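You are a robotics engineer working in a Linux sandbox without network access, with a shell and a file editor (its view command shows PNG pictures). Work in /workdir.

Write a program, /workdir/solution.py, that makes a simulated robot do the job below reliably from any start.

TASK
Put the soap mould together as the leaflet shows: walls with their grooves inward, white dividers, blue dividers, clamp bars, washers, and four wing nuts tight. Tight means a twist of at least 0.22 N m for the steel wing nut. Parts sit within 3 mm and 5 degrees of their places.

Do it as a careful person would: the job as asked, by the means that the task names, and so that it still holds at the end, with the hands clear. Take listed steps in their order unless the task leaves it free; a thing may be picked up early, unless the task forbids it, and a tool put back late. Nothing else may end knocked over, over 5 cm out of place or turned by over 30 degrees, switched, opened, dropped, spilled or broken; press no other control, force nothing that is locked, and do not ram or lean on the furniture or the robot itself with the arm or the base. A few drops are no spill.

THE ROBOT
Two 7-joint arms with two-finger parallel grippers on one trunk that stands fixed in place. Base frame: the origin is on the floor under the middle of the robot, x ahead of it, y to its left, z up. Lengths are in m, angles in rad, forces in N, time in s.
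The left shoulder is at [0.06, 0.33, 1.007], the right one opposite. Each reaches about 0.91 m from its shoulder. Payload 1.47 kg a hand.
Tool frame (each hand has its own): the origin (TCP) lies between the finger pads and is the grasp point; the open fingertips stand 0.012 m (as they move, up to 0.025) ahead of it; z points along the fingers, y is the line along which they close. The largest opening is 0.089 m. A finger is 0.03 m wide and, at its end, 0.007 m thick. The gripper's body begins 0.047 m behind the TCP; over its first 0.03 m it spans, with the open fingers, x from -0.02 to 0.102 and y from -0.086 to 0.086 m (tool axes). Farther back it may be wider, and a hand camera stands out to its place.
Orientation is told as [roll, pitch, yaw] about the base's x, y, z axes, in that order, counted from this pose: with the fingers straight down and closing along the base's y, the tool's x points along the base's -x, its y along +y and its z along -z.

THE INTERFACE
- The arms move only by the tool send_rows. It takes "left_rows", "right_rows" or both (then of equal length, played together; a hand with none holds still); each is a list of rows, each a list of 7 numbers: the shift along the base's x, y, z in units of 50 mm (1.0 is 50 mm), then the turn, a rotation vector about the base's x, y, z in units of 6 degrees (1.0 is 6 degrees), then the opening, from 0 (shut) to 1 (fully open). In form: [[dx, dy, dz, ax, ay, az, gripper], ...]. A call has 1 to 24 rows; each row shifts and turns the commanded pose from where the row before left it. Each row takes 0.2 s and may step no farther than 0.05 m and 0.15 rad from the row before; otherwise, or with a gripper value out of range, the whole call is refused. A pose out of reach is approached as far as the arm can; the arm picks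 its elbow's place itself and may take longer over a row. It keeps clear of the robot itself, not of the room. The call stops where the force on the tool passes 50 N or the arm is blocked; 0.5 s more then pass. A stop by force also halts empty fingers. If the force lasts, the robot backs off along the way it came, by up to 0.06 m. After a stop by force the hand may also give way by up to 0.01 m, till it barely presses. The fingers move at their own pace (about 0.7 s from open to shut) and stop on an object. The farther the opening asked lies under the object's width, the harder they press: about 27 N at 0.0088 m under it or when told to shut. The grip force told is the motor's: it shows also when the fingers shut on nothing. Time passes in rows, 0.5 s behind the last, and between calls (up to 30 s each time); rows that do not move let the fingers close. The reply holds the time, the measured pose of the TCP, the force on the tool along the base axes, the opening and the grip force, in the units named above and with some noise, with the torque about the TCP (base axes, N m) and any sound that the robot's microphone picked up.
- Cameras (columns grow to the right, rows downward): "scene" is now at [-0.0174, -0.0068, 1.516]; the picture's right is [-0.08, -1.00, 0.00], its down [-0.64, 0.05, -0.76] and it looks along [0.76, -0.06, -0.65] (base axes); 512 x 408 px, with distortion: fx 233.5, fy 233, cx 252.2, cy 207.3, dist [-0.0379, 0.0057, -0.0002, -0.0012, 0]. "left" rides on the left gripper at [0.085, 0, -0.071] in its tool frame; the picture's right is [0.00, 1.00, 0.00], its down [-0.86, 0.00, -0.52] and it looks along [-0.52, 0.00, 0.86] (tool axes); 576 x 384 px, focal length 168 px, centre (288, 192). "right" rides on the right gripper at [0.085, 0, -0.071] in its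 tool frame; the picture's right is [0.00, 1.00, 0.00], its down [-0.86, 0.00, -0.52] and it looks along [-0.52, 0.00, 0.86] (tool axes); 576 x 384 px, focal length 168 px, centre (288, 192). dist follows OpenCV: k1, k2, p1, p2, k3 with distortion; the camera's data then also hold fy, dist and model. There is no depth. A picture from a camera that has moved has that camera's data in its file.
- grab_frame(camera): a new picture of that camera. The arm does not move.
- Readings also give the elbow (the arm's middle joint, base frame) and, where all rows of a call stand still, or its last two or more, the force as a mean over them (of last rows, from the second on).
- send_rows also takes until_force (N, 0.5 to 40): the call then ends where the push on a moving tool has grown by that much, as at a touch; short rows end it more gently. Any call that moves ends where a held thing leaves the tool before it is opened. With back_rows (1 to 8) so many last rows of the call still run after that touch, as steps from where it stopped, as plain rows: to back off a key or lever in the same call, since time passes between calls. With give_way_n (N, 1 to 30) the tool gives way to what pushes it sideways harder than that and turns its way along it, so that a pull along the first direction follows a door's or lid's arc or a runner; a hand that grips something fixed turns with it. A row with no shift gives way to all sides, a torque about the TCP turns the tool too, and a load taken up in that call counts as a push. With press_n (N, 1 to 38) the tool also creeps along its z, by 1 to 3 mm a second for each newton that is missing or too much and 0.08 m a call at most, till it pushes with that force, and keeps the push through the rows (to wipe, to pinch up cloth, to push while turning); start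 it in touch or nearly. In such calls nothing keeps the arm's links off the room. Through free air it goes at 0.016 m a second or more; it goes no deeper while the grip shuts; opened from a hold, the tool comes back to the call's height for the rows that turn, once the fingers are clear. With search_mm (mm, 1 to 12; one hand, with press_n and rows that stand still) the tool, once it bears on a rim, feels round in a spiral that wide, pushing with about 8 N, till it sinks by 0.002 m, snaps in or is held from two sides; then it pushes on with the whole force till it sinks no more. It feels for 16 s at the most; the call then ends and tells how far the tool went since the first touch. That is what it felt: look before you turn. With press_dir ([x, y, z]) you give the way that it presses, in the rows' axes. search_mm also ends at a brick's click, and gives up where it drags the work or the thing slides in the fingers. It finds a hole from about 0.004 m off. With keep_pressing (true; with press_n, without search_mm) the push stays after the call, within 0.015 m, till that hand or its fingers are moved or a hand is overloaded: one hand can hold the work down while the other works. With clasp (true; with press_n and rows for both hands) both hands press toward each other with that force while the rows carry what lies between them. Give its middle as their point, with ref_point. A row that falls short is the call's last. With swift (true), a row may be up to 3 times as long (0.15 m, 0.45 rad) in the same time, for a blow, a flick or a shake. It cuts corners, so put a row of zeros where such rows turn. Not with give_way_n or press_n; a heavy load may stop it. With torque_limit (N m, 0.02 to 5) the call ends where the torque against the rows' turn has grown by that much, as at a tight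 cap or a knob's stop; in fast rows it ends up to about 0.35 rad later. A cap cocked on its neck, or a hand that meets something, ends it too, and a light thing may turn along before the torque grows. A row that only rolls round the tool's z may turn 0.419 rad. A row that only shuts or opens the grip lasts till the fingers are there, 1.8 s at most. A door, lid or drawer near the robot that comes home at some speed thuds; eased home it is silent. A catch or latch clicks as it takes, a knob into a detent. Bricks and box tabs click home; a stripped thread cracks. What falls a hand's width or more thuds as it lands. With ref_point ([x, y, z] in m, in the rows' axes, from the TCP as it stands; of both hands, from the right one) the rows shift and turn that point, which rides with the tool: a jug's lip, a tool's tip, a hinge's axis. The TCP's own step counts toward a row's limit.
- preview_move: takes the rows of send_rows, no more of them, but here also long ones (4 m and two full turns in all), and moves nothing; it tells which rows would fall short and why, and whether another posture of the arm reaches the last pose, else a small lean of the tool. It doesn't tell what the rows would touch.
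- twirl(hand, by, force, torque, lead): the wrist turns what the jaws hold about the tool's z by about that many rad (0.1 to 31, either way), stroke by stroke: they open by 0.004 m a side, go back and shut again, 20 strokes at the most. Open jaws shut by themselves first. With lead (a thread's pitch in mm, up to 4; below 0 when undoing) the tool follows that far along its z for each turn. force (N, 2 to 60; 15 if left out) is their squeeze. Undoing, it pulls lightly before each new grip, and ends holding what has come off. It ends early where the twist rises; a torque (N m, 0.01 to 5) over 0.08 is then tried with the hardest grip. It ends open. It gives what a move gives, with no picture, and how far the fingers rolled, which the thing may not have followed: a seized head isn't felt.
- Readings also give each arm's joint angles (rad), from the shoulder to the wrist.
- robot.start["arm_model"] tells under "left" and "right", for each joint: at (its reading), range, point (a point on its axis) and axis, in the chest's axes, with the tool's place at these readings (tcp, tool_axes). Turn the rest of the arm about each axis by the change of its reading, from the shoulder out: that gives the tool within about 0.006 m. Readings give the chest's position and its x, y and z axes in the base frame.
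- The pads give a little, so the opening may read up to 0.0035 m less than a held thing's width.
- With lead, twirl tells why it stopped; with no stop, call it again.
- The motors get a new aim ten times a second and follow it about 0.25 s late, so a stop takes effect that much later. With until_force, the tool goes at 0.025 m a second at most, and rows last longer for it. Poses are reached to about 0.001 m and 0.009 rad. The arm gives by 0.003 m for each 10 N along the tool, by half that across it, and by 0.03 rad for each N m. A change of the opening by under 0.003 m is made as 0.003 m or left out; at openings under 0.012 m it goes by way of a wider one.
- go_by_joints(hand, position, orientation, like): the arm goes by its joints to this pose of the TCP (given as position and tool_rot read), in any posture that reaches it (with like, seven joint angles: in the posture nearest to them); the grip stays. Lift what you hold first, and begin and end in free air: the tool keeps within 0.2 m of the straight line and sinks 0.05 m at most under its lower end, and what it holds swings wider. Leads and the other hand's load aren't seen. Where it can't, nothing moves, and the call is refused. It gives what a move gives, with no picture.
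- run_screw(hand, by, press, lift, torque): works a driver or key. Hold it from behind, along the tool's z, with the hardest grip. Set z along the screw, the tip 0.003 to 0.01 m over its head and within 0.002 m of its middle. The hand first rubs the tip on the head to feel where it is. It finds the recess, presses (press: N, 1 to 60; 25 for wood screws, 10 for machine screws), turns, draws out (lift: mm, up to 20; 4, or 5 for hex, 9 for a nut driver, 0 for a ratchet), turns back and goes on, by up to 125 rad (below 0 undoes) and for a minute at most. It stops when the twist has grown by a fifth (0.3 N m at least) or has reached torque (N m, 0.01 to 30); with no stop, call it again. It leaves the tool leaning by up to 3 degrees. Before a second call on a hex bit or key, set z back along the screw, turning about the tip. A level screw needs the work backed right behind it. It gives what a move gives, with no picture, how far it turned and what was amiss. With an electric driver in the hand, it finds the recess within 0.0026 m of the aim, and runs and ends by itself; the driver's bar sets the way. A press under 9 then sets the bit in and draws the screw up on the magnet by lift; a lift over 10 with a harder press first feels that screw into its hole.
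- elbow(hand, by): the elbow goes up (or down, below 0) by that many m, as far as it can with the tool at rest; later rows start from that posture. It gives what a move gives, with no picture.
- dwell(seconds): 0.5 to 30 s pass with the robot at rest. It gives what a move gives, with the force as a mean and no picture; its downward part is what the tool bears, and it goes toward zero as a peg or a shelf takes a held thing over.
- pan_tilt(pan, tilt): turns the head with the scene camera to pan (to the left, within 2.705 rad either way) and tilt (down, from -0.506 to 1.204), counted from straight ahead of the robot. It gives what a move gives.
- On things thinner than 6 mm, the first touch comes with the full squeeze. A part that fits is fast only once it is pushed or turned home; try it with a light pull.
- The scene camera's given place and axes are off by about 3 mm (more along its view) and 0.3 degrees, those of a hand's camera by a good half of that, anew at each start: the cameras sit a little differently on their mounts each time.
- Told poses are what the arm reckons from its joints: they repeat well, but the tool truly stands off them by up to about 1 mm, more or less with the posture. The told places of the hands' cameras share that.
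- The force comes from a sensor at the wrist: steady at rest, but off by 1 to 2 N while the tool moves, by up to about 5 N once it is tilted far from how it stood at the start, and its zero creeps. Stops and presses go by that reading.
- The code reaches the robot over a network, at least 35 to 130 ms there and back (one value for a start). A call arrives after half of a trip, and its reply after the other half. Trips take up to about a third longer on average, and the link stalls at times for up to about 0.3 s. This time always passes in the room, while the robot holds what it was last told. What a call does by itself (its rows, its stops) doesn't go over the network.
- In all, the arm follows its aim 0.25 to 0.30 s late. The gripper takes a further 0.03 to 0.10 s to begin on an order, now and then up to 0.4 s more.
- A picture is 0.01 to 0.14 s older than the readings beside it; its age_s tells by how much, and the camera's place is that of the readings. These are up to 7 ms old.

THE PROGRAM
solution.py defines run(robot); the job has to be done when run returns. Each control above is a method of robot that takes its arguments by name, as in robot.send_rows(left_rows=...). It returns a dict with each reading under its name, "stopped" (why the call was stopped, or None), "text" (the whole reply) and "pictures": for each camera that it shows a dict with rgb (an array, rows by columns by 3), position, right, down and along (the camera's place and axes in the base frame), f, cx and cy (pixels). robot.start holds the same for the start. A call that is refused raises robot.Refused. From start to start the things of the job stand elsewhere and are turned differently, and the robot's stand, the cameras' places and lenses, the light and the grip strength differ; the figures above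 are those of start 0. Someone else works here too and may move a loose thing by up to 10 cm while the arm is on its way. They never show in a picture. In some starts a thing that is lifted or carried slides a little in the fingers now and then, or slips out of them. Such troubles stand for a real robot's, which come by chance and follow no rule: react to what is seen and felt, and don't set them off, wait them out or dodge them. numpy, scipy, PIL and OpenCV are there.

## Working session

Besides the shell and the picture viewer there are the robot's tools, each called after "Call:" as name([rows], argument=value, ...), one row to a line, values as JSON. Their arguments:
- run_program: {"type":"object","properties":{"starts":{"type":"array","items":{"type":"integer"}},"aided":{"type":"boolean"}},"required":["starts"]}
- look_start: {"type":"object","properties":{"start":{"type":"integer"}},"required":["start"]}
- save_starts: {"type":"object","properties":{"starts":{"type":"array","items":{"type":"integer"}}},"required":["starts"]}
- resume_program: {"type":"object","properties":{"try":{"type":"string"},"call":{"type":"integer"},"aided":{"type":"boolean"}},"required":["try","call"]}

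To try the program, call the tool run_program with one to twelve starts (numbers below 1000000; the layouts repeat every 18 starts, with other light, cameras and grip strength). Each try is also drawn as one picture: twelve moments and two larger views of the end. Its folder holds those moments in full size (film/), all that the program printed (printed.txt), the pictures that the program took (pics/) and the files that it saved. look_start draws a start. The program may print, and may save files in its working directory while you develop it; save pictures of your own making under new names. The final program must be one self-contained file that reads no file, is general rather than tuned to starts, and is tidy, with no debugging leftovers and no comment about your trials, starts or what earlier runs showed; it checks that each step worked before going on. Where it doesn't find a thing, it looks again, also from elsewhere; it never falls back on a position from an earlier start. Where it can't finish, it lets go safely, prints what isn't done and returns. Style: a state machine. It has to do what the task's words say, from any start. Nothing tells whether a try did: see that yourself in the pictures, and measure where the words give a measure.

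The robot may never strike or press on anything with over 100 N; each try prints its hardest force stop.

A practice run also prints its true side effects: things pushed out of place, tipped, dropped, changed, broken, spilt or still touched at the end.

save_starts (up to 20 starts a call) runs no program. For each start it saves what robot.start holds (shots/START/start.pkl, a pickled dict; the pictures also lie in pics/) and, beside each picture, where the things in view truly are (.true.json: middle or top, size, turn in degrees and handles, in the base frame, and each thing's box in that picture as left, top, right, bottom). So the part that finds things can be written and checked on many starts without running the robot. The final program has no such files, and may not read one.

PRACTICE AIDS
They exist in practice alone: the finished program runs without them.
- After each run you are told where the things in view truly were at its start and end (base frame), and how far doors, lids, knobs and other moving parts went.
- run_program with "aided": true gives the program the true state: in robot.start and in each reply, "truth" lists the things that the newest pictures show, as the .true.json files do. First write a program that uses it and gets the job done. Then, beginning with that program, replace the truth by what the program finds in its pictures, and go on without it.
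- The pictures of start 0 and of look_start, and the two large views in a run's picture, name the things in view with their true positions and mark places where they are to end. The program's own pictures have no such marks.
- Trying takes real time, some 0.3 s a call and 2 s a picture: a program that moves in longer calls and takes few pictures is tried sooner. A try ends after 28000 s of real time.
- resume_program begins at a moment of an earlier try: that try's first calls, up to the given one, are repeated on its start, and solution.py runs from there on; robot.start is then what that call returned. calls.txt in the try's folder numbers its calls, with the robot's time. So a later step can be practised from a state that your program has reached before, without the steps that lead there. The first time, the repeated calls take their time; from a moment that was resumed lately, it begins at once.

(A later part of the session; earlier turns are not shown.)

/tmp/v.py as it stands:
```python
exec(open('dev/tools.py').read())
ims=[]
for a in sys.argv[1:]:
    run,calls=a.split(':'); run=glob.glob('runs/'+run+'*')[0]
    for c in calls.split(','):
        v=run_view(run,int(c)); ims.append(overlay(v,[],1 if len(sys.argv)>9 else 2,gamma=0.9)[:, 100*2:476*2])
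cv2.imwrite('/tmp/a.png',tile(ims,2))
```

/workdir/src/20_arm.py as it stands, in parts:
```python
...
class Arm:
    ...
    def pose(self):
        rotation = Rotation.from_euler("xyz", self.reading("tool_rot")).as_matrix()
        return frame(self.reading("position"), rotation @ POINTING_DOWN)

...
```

Call:
run_program(starts=[67,68,69,70,71,72], aided=true)

```text
start 67: the program ran to its end; ended at 1156 s after 542 calls; force stops 0; side effects: none; picture: runs/030_start67/film.png
truly, at the start (base frame, m): mould base middle [0.732, -0.069, 0.789], turned -88.0 degrees; long mould wall middle [0.718, 0.146, 0.762], turned -175.0 degrees; short mould wall middle [0.792, 0.279, 0.762], turned 170.0 degrees; clamp bar middle [0.505, -0.118, 0.747], turned -97.0 degrees; long mould wall middle [0.729, 0.216, 0.762], turned 175.0 degrees; short mould wall middle [0.817, 0.354, 0.762], turned 175.0 degrees; clamp bar middle [0.569, -0.093, 0.747], turned -88.0 degrees; long white divider middle [0.773, -0.283, 0.775], turned -18.0 degrees; long white divider middle [0.76, -0.321, 0.775], turned -18.0 degrees; short blue divider middle [0.748, -0.36, 0.775], turned -18.0 degrees; short blue divider middle [0.736, -0.398, 0.775], turned -18.0 degrees; short blue divider middle [0.724, -0.436, 0.775], turned -18.0 degrees; thick washer middle [0.578, 0.392, 0.752], turned -96.0 degrees; thick washer middle [0.636, 0.386, 0.752], turned -96.0 degrees; thick washer middle [0.572, 0.332, 0.752], turned -96.0 degrees; thick washer middle [0.63, 0.326, 0.752], turned -96.0 degrees
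truly, at the end (base frame, m): mould base middle [0.526, -0.01, 0.789], turned -91.0 degrees; long mould wall middle [0.607, -0.01, 0.782], turned 89.0 degrees; short mould wall middle [0.526, -0.11, 0.782], turned -1.0 degrees; clamp bar middle [0.581, -0.571, 0.747], turned 90.0 degrees; long mould wall middle [0.445, -0.009, 0.782], turned -90.0 degrees; short mould wall middle [0.526, 0.091, 0.782], turned 179.0 degrees; clamp bar middle [0.501, -0.551, 0.747], turned 90.0 degrees; long white divider middle [0.55, -0.009, 0.787], turned 90.0 degrees; long white divider middle [0.489, -0.039, 0.789], turned 85.0 degrees; short blue divider middle [0.748, -0.36, 0.775], turned -18.0 degrees; short blue divider middle [0.736, -0.398, 0.775], turned -18.0 degrees; short blue divider middle [0.724, -0.436, 0.775], turned -18.0 degrees; thick washer middle [0.578, 0.392, 0.752], turned -96.0 degrees; thick washer middle [0.636, 0.386, 0.752], turned -96.0 degrees; thick washer middle [0.572, 0.332, 0.752], turned -96.0 degrees; thick washer middle [0.63, 0.326, 0.752], turned -96.0 degrees
Setback: dropped on purpose.
Setback: dropped on purpose.
Setback: dropped on purpose.
Setback: the white divider lies where it can't be taken.
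Setback: the white divider lies where it can't be taken.
Setback: the white divider lies where it can't be taken.
Setback: the white divider lies where it can't be taken.
Not done: near white divider, middle blue divider, left blue divider, right blue divider, left clamp bar, right clamp bar, far right washer, far left washer, near right washer, near left washer, far right wing nut, far left wing nut, near right wing nut, near left wing nut.

start 68: the program ran to its end; ended at 1697 s after 814 calls; force stops 0; side effects: loaf washer3 is still touched; picture: runs/030_start68/film.png
truly, at the start (base frame, m): mould base middle [0.746, -0.031, 0.789], turned -88.0 degrees; long mould wall middle [0.689, 0.165, 0.762], turned 176.0 degrees; short mould wall middle [0.725, 0.275, 0.762], turned -174.0 degrees; clamp bar middle [0.498, -0.099, 0.747], turned -106.0 degrees; long mould wall middle [0.719, 0.22, 0.762], turned -179.0 degrees; short mould wall middle [0.854, 0.347, 0.762], turned -158.0 degrees; clamp bar middle [0.596, -0.051, 0.747], turned -88.0 degrees; long white divider middle [0.746, -0.238, 0.775], turned 3.0 degrees; long white divider middle [0.748, -0.278, 0.775], turned 3.0 degrees; short blue divider middle [0.749, -0.318, 0.775], turned 3.0 degrees; short blue divider middle [0.751, -0.358, 0.775], turned 3.0 degrees; short blue divider middle [0.753, -0.398, 0.775], turned 3.0 degrees; thick washer middle [0.528, 0.362, 0.752], turned -66.0 degrees; thick washer middle [0.581, 0.385, 0.752], turned -66.0 degrees; thick washer middle [0.553, 0.307, 0.752], turned -66.0 degrees; thick washer middle [0.606, 0.331, 0.752], turned -66.0 degrees
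truly, at the end (base frame, m): mould base middle [0.527, -0.01, 0.789], turned -89.0 degrees; long mould wall middle [0.447, -0.011, 0.782], turned -89.0 degrees; short mould wall middle [0.53, -0.11, 0.782], turned 1.0 degrees; clamp bar middle [0.526, 0.107, 0.812], turned -179.0 degrees; long mould wall middle [0.608, -0.009, 0.782], turned 91.0 degrees; short mould wall middle [0.527, 0.09, 0.782], turned -179.0 degrees; clamp bar middle [0.528, -0.128, 0.812], turned -179.0 degrees; long white divider middle [0.553, -0.009, 0.787], turned 91.0 degrees; long white divider middle [0.505, -0.01, 0.787], turned -89.0 degrees; short blue divider middle [0.528, 0.038, 0.787], turned 1.0 degrees; short blue divider middle [0.53, -0.057, 0.787], turned 1.0 degrees; short blue divider middle [0.528, -0.01, 0.787], turned 1.0 degrees; thick washer middle [0.528, 0.362, 0.752], turned -66.0 degrees; thick washer middle [0.581, 0.385, 0.752], turned -66.0 degrees; thick washer middle [0.553, 0.307, 0.752], turned -66.0 degrees; thick washer middle [0.605, 0.331, 0.815], turned -66.0 degrees
Setback: dropped on purpose.
Setback: the left arm stopped on its way: stopped in row 1 (left hand): the held thing left the tool; the commanded pose is now the measured one.
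Setback: dropped on purpose.
Setback: dropped on purpose.
Setback: dropped on purpose.
Setback: dropped on purpose.
stopped at the first small part

start 69: the program ran to its end; ended at 1123 s after 558 calls; force stops 0; side effects: loaf washer1 is still touched; picture: runs/030_start69/film.png
truly, at the start (base frame, m): mould base middle [0.769, -0.064, 0.789], turned -90.0 degrees; long mould wall middle [0.689, 0.163, 0.762], turned -174.0 degrees; short mould wall middle [0.813, 0.28, 0.762], turned -178.0 degrees; clamp bar middle [0.482, -0.024, 0.747], turned -81.0 degrees; long mould wall middle [0.664, 0.218, 0.762], turned 178.0 degrees; short mould wall middle [0.802, 0.346, 0.762], turned 171.0 degrees; clamp bar middle [0.619, -0.146, 0.747], turned -89.0 degrees; long white divider middle [0.773, -0.298, 0.775], turned -20.0 degrees; long white divider middle [0.76, -0.335, 0.775], turned -20.0 degrees; short blue divider middle [0.746, -0.373, 0.775], turned -20.0 degrees; short blue divider middle [0.732, -0.41, 0.775], turned -20.0 degrees; short blue divider middle [0.718, -0.448, 0.775], turned -20.0 degrees; thick washer middle [0.563, 0.366, 0.752], turned -104.0 degrees; thick washer middle [0.62, 0.352, 0.752], turned -104.0 degrees; thick washer middle [0.549, 0.308, 0.752], turned -104.0 degrees; thick washer middle [0.606, 0.294, 0.752], turned -104.0 degrees
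truly, at the end (base frame, m): mould base middle [0.528, -0.008, 0.789], turned -91.0 degrees; long mould wall middle [0.447, -0.008, 0.782], turned 89.0 degrees; short mould wall middle [0.531, 0.092, 0.782], turned 179.0 degrees; clamp bar middle [0.528, -0.126, 0.812], turned 179.0 degrees; long mould wall middle [0.609, -0.01, 0.782], turned 89.0 degrees; short mould wall middle [0.528, -0.109, 0.782], turned -1.0 degrees; clamp bar middle [0.53, 0.11, 0.812], turned 179.0 degrees; long white divider middle [0.554, -0.009, 0.787], turned 89.0 degrees; long white divider middle [0.506, -0.008, 0.787], turned -91.0 degrees; short blue divider middle [0.529, -0.057, 0.787], turned -1.0 degrees; short blue divider middle [0.53, 0.04, 0.787], turned -1.0 degrees; short blue divider middle [0.529, -0.009, 0.787], turned -1.0 degrees; thick washer middle [0.564, 0.366, 0.752], turned -103.0 degrees; thick washer middle [0.62, 0.351, 0.814], turned -104.0 degrees; thick washer middle [0.55, 0.307, 0.752], turned -103.0 degrees; thick washer middle [0.606, 0.294, 0.752], turned -103.0 degrees
Setback: dropped on purpose.
Setback: dropped on purpose.
Setback: dropped on purpose.
stopped at the first small part

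start 70: the program ran to its end; ended at 1046 s after 516 calls; force stops 0; side effects: loaf washer2 is still touched; picture: runs/030_start70/film.png
truly, at the start (base frame, m): mould base middle [0.774, -0.055, 0.789], turned -82.0 degrees; long mould wall middle [0.679, 0.144, 0.762], turned -178.0 degrees; short mould wall middle [0.716, 0.274, 0.762], turned 173.0 degrees; clamp bar middle [0.483, -0.009, 0.747], turned -79.0 degrees; long mould wall middle [0.729, 0.211, 0.762], turned -177.0 degrees; short mould wall middle [0.733, 0.366, 0.762], turned -172.0 degrees; clamp bar middle [0.58, -0.022, 0.747], turned -92.0 degrees; long white divider middle [0.749, -0.285, 0.775], turned 11.0 degrees; long white divider middle [0.757, -0.324, 0.775], turned 11.0 degrees; short blue divider middle [0.765, -0.363, 0.775], turned 11.0 degrees; short blue divider middle [0.772, -0.403, 0.775], turned 11.0 degrees; short blue divider middle [0.78, -0.442, 0.775], turned 11.0 degrees; thick washer middle [0.486, 0.264, 0.752], turned -82.0 degrees; thick washer middle [0.544, 0.272, 0.752], turned -82.0 degrees; thick washer middle [0.494, 0.204, 0.752], turned -82.0 degrees; thick washer middle [0.552, 0.212, 0.752], turned -82.0 degrees
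truly, at the end (base frame, m): mould base middle [0.527, -0.001, 0.789], turned -89.0 degrees; long mould wall middle [0.446, -0.001, 0.782], turned -89.0 degrees; short mould wall middle [0.528, -0.1, 0.782], turned 1.0 degrees; clamp bar middle [0.527, -0.119, 0.812], turned -179.0 degrees; long mould wall middle [0.608, 0.001, 0.782], turned 90.0 degrees; short mould wall middle [0.527, 0.1, 0.782], turned -179.0 degrees; clamp bar middle [0.525, 0.118, 0.812], turned 1.0 degrees; long white divider middle [0.551, 0.0, 0.787], turned 90.0 degrees; long white divider middle [0.503, 0.0, 0.787], turned 90.0 degrees; short blue divider middle [0.528, 0.0, 0.787], turned 1.0 degrees; short blue divider middle [0.528, 0.048, 0.787], turned 1.0 degrees; short blue divider middle [0.528, -0.048, 0.787], turned 0.0 degrees; thick washer middle [0.486, 0.264, 0.752], turned -82.0 degrees; thick washer middle [0.544, 0.271, 0.752], turned -82.0 degrees; thick washer middle [0.494, 0.205, 0.813], turned -82.0 degrees; thick washer middle [0.552, 0.212, 0.752], turned -82.0 degrees
Setback: the clamp bar is not where it was.
Setback: dropped on purpose.
stopped at the first small part

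start 71: the program ran to its end; ended at 1364 s after 629 calls; force stops 0; side effects: none; picture: runs/030_start71/film.png
truly, at the start (base frame, m): mould base middle [0.768, -0.028, 0.789], turned -88.0 degrees; long mould wall middle [0.717, 0.172, 0.762], turned -179.0 degrees; short mould wall middle [0.76, 0.27, 0.762], turned 177.0 degrees; clamp bar middle [0.492, -0.086, 0.747], turned -105.0 degrees; long mould wall middle [0.645, 0.224, 0.762], turned 178.0 degrees; short mould wall middle [0.736, 0.318, 0.762], turned 170.0 degrees; clamp bar middle [0.578, -0.066, 0.747], turned -82.0 degrees; long white divider middle [0.731, -0.237, 0.775], turned -3.0 degrees; long white divider middle [0.729, -0.277, 0.775], turned -3.0 degrees; short blue divider middle [0.727, -0.317, 0.775], turned -3.0 degrees; short blue divider middle [0.726, -0.357, 0.775], turned -3.0 degrees; short blue divider middle [0.724, -0.397, 0.775], turned -3.0 degrees; thick washer middle [0.559, 0.392, 0.752], turned -118.0 degrees; thick washer middle [0.61, 0.364, 0.752], turned -118.0 degrees; thick washer middle [0.531, 0.339, 0.752], turned -118.0 degrees; thick washer middle [0.582, 0.311, 0.752], turned -118.0 degrees
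truly, at the end (base frame, m): mould base middle [0.53, -0.011, 0.789], turned -91.0 degrees; long mould wall middle [0.449, -0.011, 0.782], turned -91.0 degrees; short mould wall middle [0.53, 0.088, 0.782], turned 179.0 degrees; clamp bar middle [0.581, -0.552, 0.747], turned 90.0 degrees; long mould wall middle [0.61, -0.013, 0.782], turned 89.0 degrees; short mould wall middle [0.529, -0.112, 0.782], turned -1.0 degrees; clamp bar middle [0.5, -0.491, 0.747], turned 90.0 degrees; long white divider middle [0.506, -0.011, 0.787], turned 90.0 degrees; long white divider middle [0.554, -0.012, 0.787], turned 90.0 degrees; short blue divider middle [0.737, -0.345, 0.775], turned 0.0 degrees; short blue divider middle [0.725, -0.208, 0.742], turned 11.0 degrees; short blue divider middle [0.737, -0.425, 0.775], turned 0.0 degrees; thick washer middle [0.559, 0.392, 0.752], turned -118.0 degrees; thick washer middle [0.61, 0.364, 0.752], turned -118.0 degrees; thick washer middle [0.531, 0.339, 0.752], turned -118.0 degrees; thick washer middle [0.582, 0.311, 0.752], turned -118.0 degrees
Setback: dropped on purpose.
Setback: dropped on purpose.
Setback: dropped on purpose.
Setback: the fingers did not get the blue divider.
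Setback: the fingers did not get the blue divider.
Setback: the fingers did not get the blue divider.
Setback: the fingers did not get the blue divider.
Not done: middle blue divider, left blue divider, right blue divider, left clamp bar, right clamp bar, far right washer, far left washer, near right washer, near left washer, far right wing nut, far left wing nut, near right wing nut, near left wing nut.

start 72: the program ran to its end; ended at 1053 s after 479 calls; force stops 0; side effects: none; picture: runs/030_start72/film.png
truly, at the start (base frame, m): mould base middle [0.763, -0.046, 0.789], turned -93.0 degrees; long mould wall middle [0.716, 0.149, 0.762], turned 176.0 degrees; short mould wall middle [0.739, 0.264, 0.762], turned 161.0 degrees; clamp bar middle [0.48, -0.011, 0.747], turned -98.0 degrees; long mould wall middle [0.727, 0.201, 0.762], turned 178.0 degrees; short mould wall middle [0.783, 0.348, 0.762], turned -176.0 degrees; clamp bar middle [0.6, 0.009, 0.747], turned -101.0 degrees; long white divider middle [0.754, -0.291, 0.775], turned -20.0 degrees; long white divider middle [0.74, -0.329, 0.775], turned -20.0 degrees; short blue divider middle [0.727, -0.366, 0.775], turned -20.0 degrees; short blue divider middle [0.713, -0.404, 0.775], turned -20.0 degrees; short blue divider middle [0.7, -0.442, 0.775], turned -20.0 degrees; thick washer middle [0.506, 0.335, 0.752], turned -98.0 degrees; thick washer middle [0.564, 0.327, 0.752], turned -98.0 degrees; thick washer middle [0.498, 0.276, 0.752], turned -98.0 degrees; thick washer middle [0.555, 0.268, 0.752], turned -98.0 degrees
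truly, at the end (base frame, m): mould base middle [0.528, -0.022, 0.789], turned -91.0 degrees; long mould wall middle [0.448, -0.02, 0.782], turned -90.0 degrees; short mould wall middle [0.528, -0.121, 0.782], turned -1.0 degrees; clamp bar middle [0.578, -0.59, 0.747], turned 89.0 degrees; long mould wall middle [0.609, -0.022, 0.782], turned 89.0 degrees; short mould wall middle [0.528, 0.08, 0.782], turned 179.0 degrees; clamp bar middle [0.501, -0.49, 0.747], turned 90.0 degrees; long white divider middle [0.473, 0.502, 0.742], turned -75.0 degrees; long white divider middle [0.553, -0.02, 0.787], turned 90.0 degrees; short blue divider middle [0.727, -0.366, 0.775], turned -20.0 degrees; short blue divider middle [0.713, -0.404, 0.775], turned -20.0 degrees; short blue divider middle [0.7, -0.442, 0.775], turned -20.0 degrees; thick washer middle [0.506, 0.335, 0.752], turned -98.0 degrees; thick washer middle [0.564, 0.327, 0.752], turned -98.0 degrees; thick washer middle [0.498, 0.276, 0.752], turned -98.0 degrees; thick washer middle [0.555, 0.268, 0.752], turned -98.0 degrees
Setback: dropped on purpose.
Setback: the white divider is not where it was.
Setback: the white divider is not where it was.
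Setback: the fingers did not get the white divider.
Setback: the white divider is not where it was.
Not done: near white divider, middle blue divider, left blue divider, right blue divider, left clamp bar, right clamp bar, far right washer, far left washer, near right washer, near left washer, far right wing nut, far left wing nut, near right wing nut, near left wing nut.
```

```bash
cd /workdir; cat > /tmp/rs.sh <<'EOF'
#!/bin/bash
# rescue summary
cd /workdir; W=${W:-170} ./lg $1 2000 | grep -v 'hover\|  down\|mould (\|seated\|untwist\|tries\|ways\|survey\|seeds\|way \[\|slid\|calibr' | awk '/DROP|TROUBLE|fallen/{n=14} n>0{print; n--}' | sed 's/ the commanded pose.*//' | tail -${2:-70}
EOF
chmod +x /tmp/rs.sh; /tmp/rs.sh 030_start72 75
```

```text
[199 396s] DROP near white divider row 8 of 19 (628.8,-155.3,914.4 34.78)
[200 398s] TROUBLE dropped on purpose
[239 473s] fallen white divider 1.59 (626.0,-210.7,752.8 170.69) [-0.16, -0.99, -0.02]
[239 473s]    truth err [-1.99, 0.3, 0.79] yaw -9.0 tilt 90 mine 91
[239 473s] rescue (630.5,-183.6,753.2 170.69) [-0.16, -0.99, -0.02] grip <-40.0,-20.2,27.5 r 0.0,127.3,127.28> 44 0.055 0.075
[242 497s]   reached <-0.3,-1.9,8.0 r -0.3,0.3,-0.23>
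[244 500s]   gripped 0.0551 <-0.5,-0.9,2.9 r -0.3,0.3,-0.23> [0.1, 0.0, 0.0]
[247 512s] pick white divider (598.4,39.8,923.2 -52.48) left grip <25.0,0.0,49.0 r 180.0,-0.0,0.00> to (500.0,510.0,740.0 105.00) 18.6 0.017
[249 516s]   seen <-2.5,0.5,0.0 r 0.0,0.0,-0.66>  m=0.64 n=92
[251 518s]   seen <3.4,2.2,0.0 r 0.0,0.0,-1.70>  m=0.26 n=92
[253 522s]   gripped 0.0039 <0.4,-0.0,-0.1 r 0.1,0.0,0.17> [-0.2, -0.3, 0.3]
[253 522s]   forces [-2.3, 2.1, -1.3] [-0.2, -0.3, 0.3]
[260 542s]   set down None <-1.0,-1.7,0.2 r -0.1,0.4,0.00> [-1.3, -0.7, 7.8]
[263 545s]   seen <3.5,0.6,0.0 r 0.0,0.0,-0.00>  m=0.23 n=92
[263 545s] TROUBLE the white divider is not where it was
[301 619s] fallen white divider 1.63 (475.8,501.6,742.2 105.02) [-0.97, -0.26, -0.0]
[301 619s]    truth err [0.83, -1.36, 0.19] yaw -75.0 tilt 90 mine 90
[301 619s] rescue (502.4,508.8,742.0 105.02) [-0.97, -0.26, 0.0] grip <-30.0,-20.2,27.5 r -90.0,0.0,0.00> 45 0.055 0.075
[304 643s]   reached <-0.1,0.7,4.4 r 0.0,0.0,0.14>
[306 646s]   gripped 0.0551 <-0.4,-0.0,-1.0 r 0.0,-0.1,0.14> [-1.0, -0.4, 4.1]
[312 665s] pick white divider (557.2,-97.8,922.4 -128.43) right grip <25.0,0.0,49.0 r 0.0,180.0,0.00> to (640.0,-590.0,740.0 90.00) 18.3 0.017
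[314 668s]   seen <0.4,-1.0,0.0 r 0.0,0.0,0.22>  m=0.67 n=92
[316 670s]   seen <0.4,-0.2,0.0 r 0.0,0.0,-0.11>  m=0.76 n=87
[318 674s]   gripped 0.0039 <0.5,0.6,0.3 r 0.0,-0.1,0.07> [0.5, 0.3, 0.7]
[318 674s]   forces [-0.5, -0.2, -0.3] [0.5, 0.3, 0.7]
[324 692s]   set down None <-0.4,-0.9,0.4 r -0.1,0.1,0.07> [-1.4, 0.8, 6.7]
[327 696s]   seen <-1.6,0.3,0.0 r 0.0,0.0,-0.67>  m=0.16 n=89
[327 696s] TROUBLE the white divider is not where it was
[362 766s] fallen white divider 1.57 (615.5,-587.6,750.8 89.07) [-0.96, 0.02, 0.27]
[362 766s]    truth err [-0.48, 1.38, 0.76] yaw -91.0 tilt 72 mine 74
[362 766s] rescue (642.0,-588.2,743.3 89.07) [-0.96, 0.02, 0.27] grip <-30.0,-20.2,27.5 r 0.0,127.3,127.28> 58 0.055 0.075
[365 790s]   reached <0.5,-0.6,3.3 r 0.6,0.0,-0.26>
[367 793s]   gripped 0.0 <0.9,-0.2,-1.9 r -0.2,0.0,-0.20> [0.3, 0.1, -0.1]
[367 793s] TROUBLE the fingers did not get the white divider
[406 869s] fallen white divider 1.71 (628.6,-591.7,742.8 89.44) [-1.0, 0.01, -0.0]
[406 869s]    truth err [-0.43, -1.69, 0.82] yaw -91.0 tilt 90 mine 90
[406 869s] drag (628.6,-591.7,769.0 -90.56) [32.2, -13.71, 0.0]
[409 891s]   touched <1.1,-0.1,0.9 r 0.1,-0.0,-0.06>
[452 974s] fallen white divider 1.71 (659.7,-601.7,743.1 89.31) [-1.0, 0.01, -0.0]
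[452 974s]    truth err [-0.28, 1.26, 1.1] yaw -91.0 tilt 90 mine 90
[452 974s] rescue (687.2,-602.1,742.0 89.31) [-1.0, 0.01, 0.0] grip <30.0,-20.2,27.5 r 0.0,127.3,127.28> 44 0.055 0.075
[455 998s]   reached <0.2,-0.2,4.9 r 0.0,0.0,-0.30>
[457 1001s]   gripped 0.0549 <-0.2,0.1,-0.1 r 0.0,0.0,-0.30> [0.2, 0.4, 0.4]
[461 1015s] pick white divider (556.6,96.6,922.4 -52.14) left grip <-25.0,0.0,49.0 r 180.0,-0.0,0.00> to (500.0,510.0,740.0 105.00) 19.0 0.017
[463 1019s]   seen <-2.6,0.8,0.0 r 0.0,0.0,0.06>  m=0.69 n=92
[465 1021s]   seen <1.0,0.4,0.0 r 0.0,0.0,-0.07>  m=0.56 n=87
[467 1024s]   gripped 0.0039 <0.3,0.2,0.5 r 0.2,0.0,0.14> [-0.2, -0.7, 0.6]
[467 1024s]   forces [-1.9, 1.8, -2.0] [-0.2, -0.7, 0.6]
[474 1044s]   set down touch@13 <-0.4,-0.1,0.7 r 0.1,0.2,0.11> [-0.1, -0.6, 0.4]
[477 1047s]   seen <-4.3,2.2,0.0 r 0.0,0.0,0.38>  m=0.17 n=92
[477 1047s] TROUBLE the white divider is not where it was
```

```bash
cd /workdir && /tmp/rs.sh 030_start71 45; echo; /tmp/rs.sh 030_start67 18
```

```text
[294 625s] fallen short wall 1.71 (720.3,199.1,747.6 174.28) [-0.1, -0.99, -0.01]
[294 625s]    truth err [-0.75, 0.11, 1.61] yaw 174.0 tilt 90 mine 91
[294 625s] rescue (722.5,221.5,746.0 174.28) [-0.1, -1.0, 0.0] grip <40.0,-17.9,22.5 r 0.0,127.3,127.28> 39 0.045 0.065
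[297 646s]   reached <0.6,-0.3,4.0 r 0.0,0.0,-0.01>
[299 649s]   gripped 0.0451 <0.5,0.2,0.6 r 0.0,0.0,-0.01> [0.3, 0.3, -0.6]
[304 662s] pick short wall (598.1,-38.6,927.2 -127.71) right grip <-25.0,0.0,37.0 r 0.0,180.0,0.00> to (660.0,-550.0,740.0 90.00) 18.2 0.025
[306 666s]   seen <1.8,-1.5,0.0 r 0.0,0.0,-0.13>  m=0.68 n=74
[308 668s]   seen <-1.3,0.1,0.0 r 0.0,0.0,0.24>  m=0.61 n=74
[310 671s]   gripped 0.0118 <-0.9,0.3,0.8 r 0.2,-0.0,-0.18> [0.4, 0.2, 0.0]
[310 671s]   forces [0.9, -0.2, -0.8] [0.4, 0.2, 0.0]
[316 689s]   set down None <-0.3,-0.3,-0.4 r -0.0,0.1,0.18> [-1.0, 1.0, 5.9]
[319 692s]   seen <0.7,-0.6,0.0 r 0.0,0.0,0.36>  m=0.96 n=74
[344 722s] pick short wall (660.6,-551.0,740.0 90.25) right grip <0.0,0.0,37.0 r 0.0,180.0,0.00> to (530.3,89.1,759.6 179.20) 3.9 0.025
[346 756s]   seen <1.9,0.2,0.0 r 0.0,0.0,0.18>  m=0.94 n=74
[406 856s] DROP middle blue divider row 8 of 18 (626.4,-182.5,913.9 -1.53)
[407 859s]    heard: thud
[407 859s] TROUBLE dropped on purpose
[442 929s] fallen blue divider 1.33 (638.8,-187.4,743.4 -178.57) [-0.02, 1.0, 0.0]
[442 929s]    truth err [-2.18, 1.62, 1.41] yaw 2.0 tilt 90 mine 90
[442 929s] drag (638.8,-187.4,769.0 1.43) [79.98, 1.99, 0.0]
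[445 952s]   touched <0.2,0.1,1.0 r -0.2,-0.2,0.13>
[488 1036s] fallen blue divider 1.39 (720.6,-184.8,744.6 -177.35) [-0.05, 1.0, -0.03]
[488 1036s]    truth err [-0.41, 1.23, 2.63] yaw 2.0 tilt 90 mine 91
[488 1036s] rescue (721.9,-212.2,745.3 -177.35) [-0.05, 1.0, -0.03] grip <70.0,20.2,27.5 r 0.0,127.3,-127.28> 59 0.055 0.062
[491 1057s]   reached <-0.0,0.7,3.2 r 0.1,-0.0,0.03>
[493 1059s]   gripped 0.0 <1.8,0.6,-1.5 r 0.1,0.3,-0.07> [-0.6, 0.9, 5.2]
[493 1059s] TROUBLE the fingers did not get the blue divider
[532 1136s] fallen blue divider 1.29 (723.0,-206.5,747.4 -169.03) [-0.19, 0.98, -0.11]
[532 1136s]    truth err [-2.01, 1.49, 5.39] yaw 11.0 tilt 90 mine 96
[532 1136s] rescue (728.2,-233.3,750.3 -169.03) [-0.19, 0.98, -0.11] grip <30.0,20.2,27.5 r 0.0,127.3,-127.28> 43 0.055 0.075
[535 1155s]   reached <0.4,-0.1,-6.8 r 0.1,0.1,-0.00>
[537 1158s]   gripped 0.0 <-0.0,-0.4,-11.2 r 0.1,0.1,-0.00> [0.9, 0.4, 0.1]
[537 1158s] TROUBLE the fingers did not get the blue divider
[576 1234s] fallen blue divider 1.31 (722.9,-206.4,747.6 -168.94) [-0.19, 0.98, -0.09]
[576 1234s]    truth err [-2.12, 1.6, 5.57] yaw 11.0 tilt 90 mine 95
[576 1234s] rescue (728.2,-233.3,750.0 -168.94) [-0.19, 0.98, -0.09] grip <30.0,20.2,27.5 r 0.0,127.3,-127.28> 40 0.055 0.075
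[579 1253s]   reached <0.8,0.5,-6.4 r -0.1,-0.1,-0.04>
[581 1256s]   gripped 0.0 <0.5,0.4,-11.0 r 0.1,-0.1,-0.04> [0.4, 0.8, 0.1]
[581 1256s] TROUBLE the fingers did not get the blue divider
[620 1333s] fallen blue divider 1.3 (722.6,-206.6,747.6 -168.93) [-0.19, 0.98, -0.08]
[620 1333s]    truth err [-2.38, 1.37, 5.65] yaw 11.0 tilt 90 mine 95
[620 1333s] rescue (727.9,-233.5,749.9 -168.93) [-0.19, 0.98, -0.08] grip <30.0,20.2,27.5 r 0.0,127.3,-127.28> 38 0.055 0.075
[623 1353s]   reached <0.8,-0.0,-7.2 r 0.1,0.1,0.15>
[625 1355s]   gripped 0.0 <0.3,1.0,-11.8 r 0.2,0.1,0.15> [0.5, 0.4, 0.0]
[625 1355s] TROUBLE the fingers did not get the blue divider

[334 703s]   gripped 0.004 <-0.1,0.3,0.5 r -0.1,-0.2,-0.12> [-0.4, -0.4, 0.4]
[346 725s] pick white divider (760.8,-321.7,748.0 162.18) right grip <0.0,0.0,49.0 r 0.0,180.0,0.00> to (502.1,-8.7,759.6 -90.62) 6.8 0.017
[353 736s] DROP near white divider row 15 of 19 (502.1,-8.1,913.7 89.38)
[354 740s] TROUBLE dropped on purpose
[389 808s] fallen white divider 0.89 (489.9,-41.0,788.4 -94.82) [-1.0, 0.08, -0.01]
[389 808s]    truth err [0.85, -2.04, -0.57] yaw 85.0 tilt 91 mine 90
[389 808s] TROUBLE the white divider lies where it can't be taken
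[428 892s] fallen white divider 0.88 (489.8,-40.9,788.5 -94.79) [-1.0, 0.08, -0.01]
[428 892s]    truth err [0.81, -1.94, -0.49] yaw 85.0 tilt 91 mine 91
[428 892s] TROUBLE the white divider lies where it can't be taken
[465 974s] fallen white divider 0.88 (489.6,-41.1,788.7 -94.85) [-1.0, 0.08, -0.0]
[465 974s]    truth err [0.63, -2.08, -0.32] yaw 85.0 tilt 91 mine 90
[465 974s] TROUBLE the white divider lies where it can't be taken
[504 1061s] fallen white divider 0.88 (489.7,-40.9,788.5 -94.71) [-1.0, 0.08, -0.01]
[504 1061s]    truth err [0.68, -1.94, -0.53] yaw 85.0 tilt 91 mine 90
[504 1061s] TROUBLE the white divider lies where it can't be taken
[541 1142s] fallen white divider 0.88 (489.6,-41.1,788.6 -94.72) [-1.0, 0.08, -0.02]
[541 1142s]    truth err [0.64, -2.05, -0.4] yaw 85.0 tilt 91 mine 91
```

```bash
cd /workdir && python /tmp/v.py 030_start72:251,263,316,327 && cp /tmp/a.png /tmp/b.png; python /tmp/l2.py 030_start71:488 030_start71:532 030_start67:389 030_start72:362 | grep -v 'tries\|ways'
```

```text
   guesses ['(720.9,-181.3,760.8 yaw -178.05 tilt 0.00)', '(763.2,-206.8,798.8 yaw 178.98 tilt 0.00)', '(763.2,-206.8,798.8 yaw -121.02 tilt 0.00)', '(763.2,-206.8,798.8 yaw 118.98 tilt 0.00)'] (719.5,-212.9,780.0 yaw -178.57 tilt 0.00)
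030_start71:488 rough 1.25 (718.1,-184.9,745.6 yaw -178.15 tilt 92.34) ([-2.9, 1.1, 3.6], 'tilt', 90, 92, 'yaw', 2.0, -178) 0.8 16.1
030_start71:488 blue divider 1.39 ([-0.5, 1.2, 2.6], 'tilt', 90, 92, 'yaw', 2.0, -177) 24.5
   guesses ['(725.7,-203.5,763.5 yaw -169.76 tilt 0.00)', '(735.4,-418.0,812.6 yaw -180.00 tilt 0.00)', '(735.4,-418.0,812.6 yaw -120.00 tilt 0.00)', '(735.4,-418.0,812.6 yaw 120.00 tilt 0.00)'] (721.9,-212.2,780.0 yaw -177.35 tilt 0.00)
030_start71:532 rough 1.15 (721.9,-206.9,747.5 yaw -169.42 tilt 95.37) ([-3.1, 1.1, 5.5], 'tilt', 90, 95, 'yaw', 11.0, -169) 0.7 15.5
030_start71:532 blue divider 1.29 ([-2.0, 1.5, 5.4], 'tilt', 90, 96, 'yaw', 11.0, -169) 23.4
   guesses ['(478.1,-107.6,805.6 yaw -75.21 tilt 0.00)', '(478.1,-107.6,805.6 yaw -15.21 tilt 0.00)', '(478.1,-107.6,805.6 yaw -135.21 tilt 0.00)'] (502.4,-8.7,780.0 yaw -90.41 tilt 0.00)
030_start67:389 rough 0.68 (488.7,-41.4,788.8 yaw -94.70 tilt 90.67) ([-0.3, -2.4, -0.2], 'tilt', 91, 91, 'yaw', 85.0, -95) 0.7 16.3
030_start67:389 white divider 0.89 ([0.8, -2.0, -0.6], 'tilt', 91, 90, 'yaw', 85.0, -95) 26.4
   guesses ['(608.2,-572.8,780.4 yaw 91.62 tilt 0.00)', '(555.7,-243.0,758.1 yaw 92.89 tilt 0.00)', '(555.7,-243.0,758.1 yaw 152.89 tilt 0.00)', '(555.7,-243.0,758.1 yaw 32.89 tilt 0.00)'] (640.6,-590.3,780.0 yaw 90.07 tilt 0.00)
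030_start72:362 rough 1.09 (616.0,-590.1,751.1 yaw 89.19 tilt 71.32) ([-0.0, -1.1, 1.1], 'tilt', 72, 71, 'yaw', -91.0, 89) 0.7 19.2
030_start72:362 white divider 1.57 ([-0.4, -1.9, 0.3], 'tilt', 72, 74, 'yaw', -91.0, 89) 28.2
```

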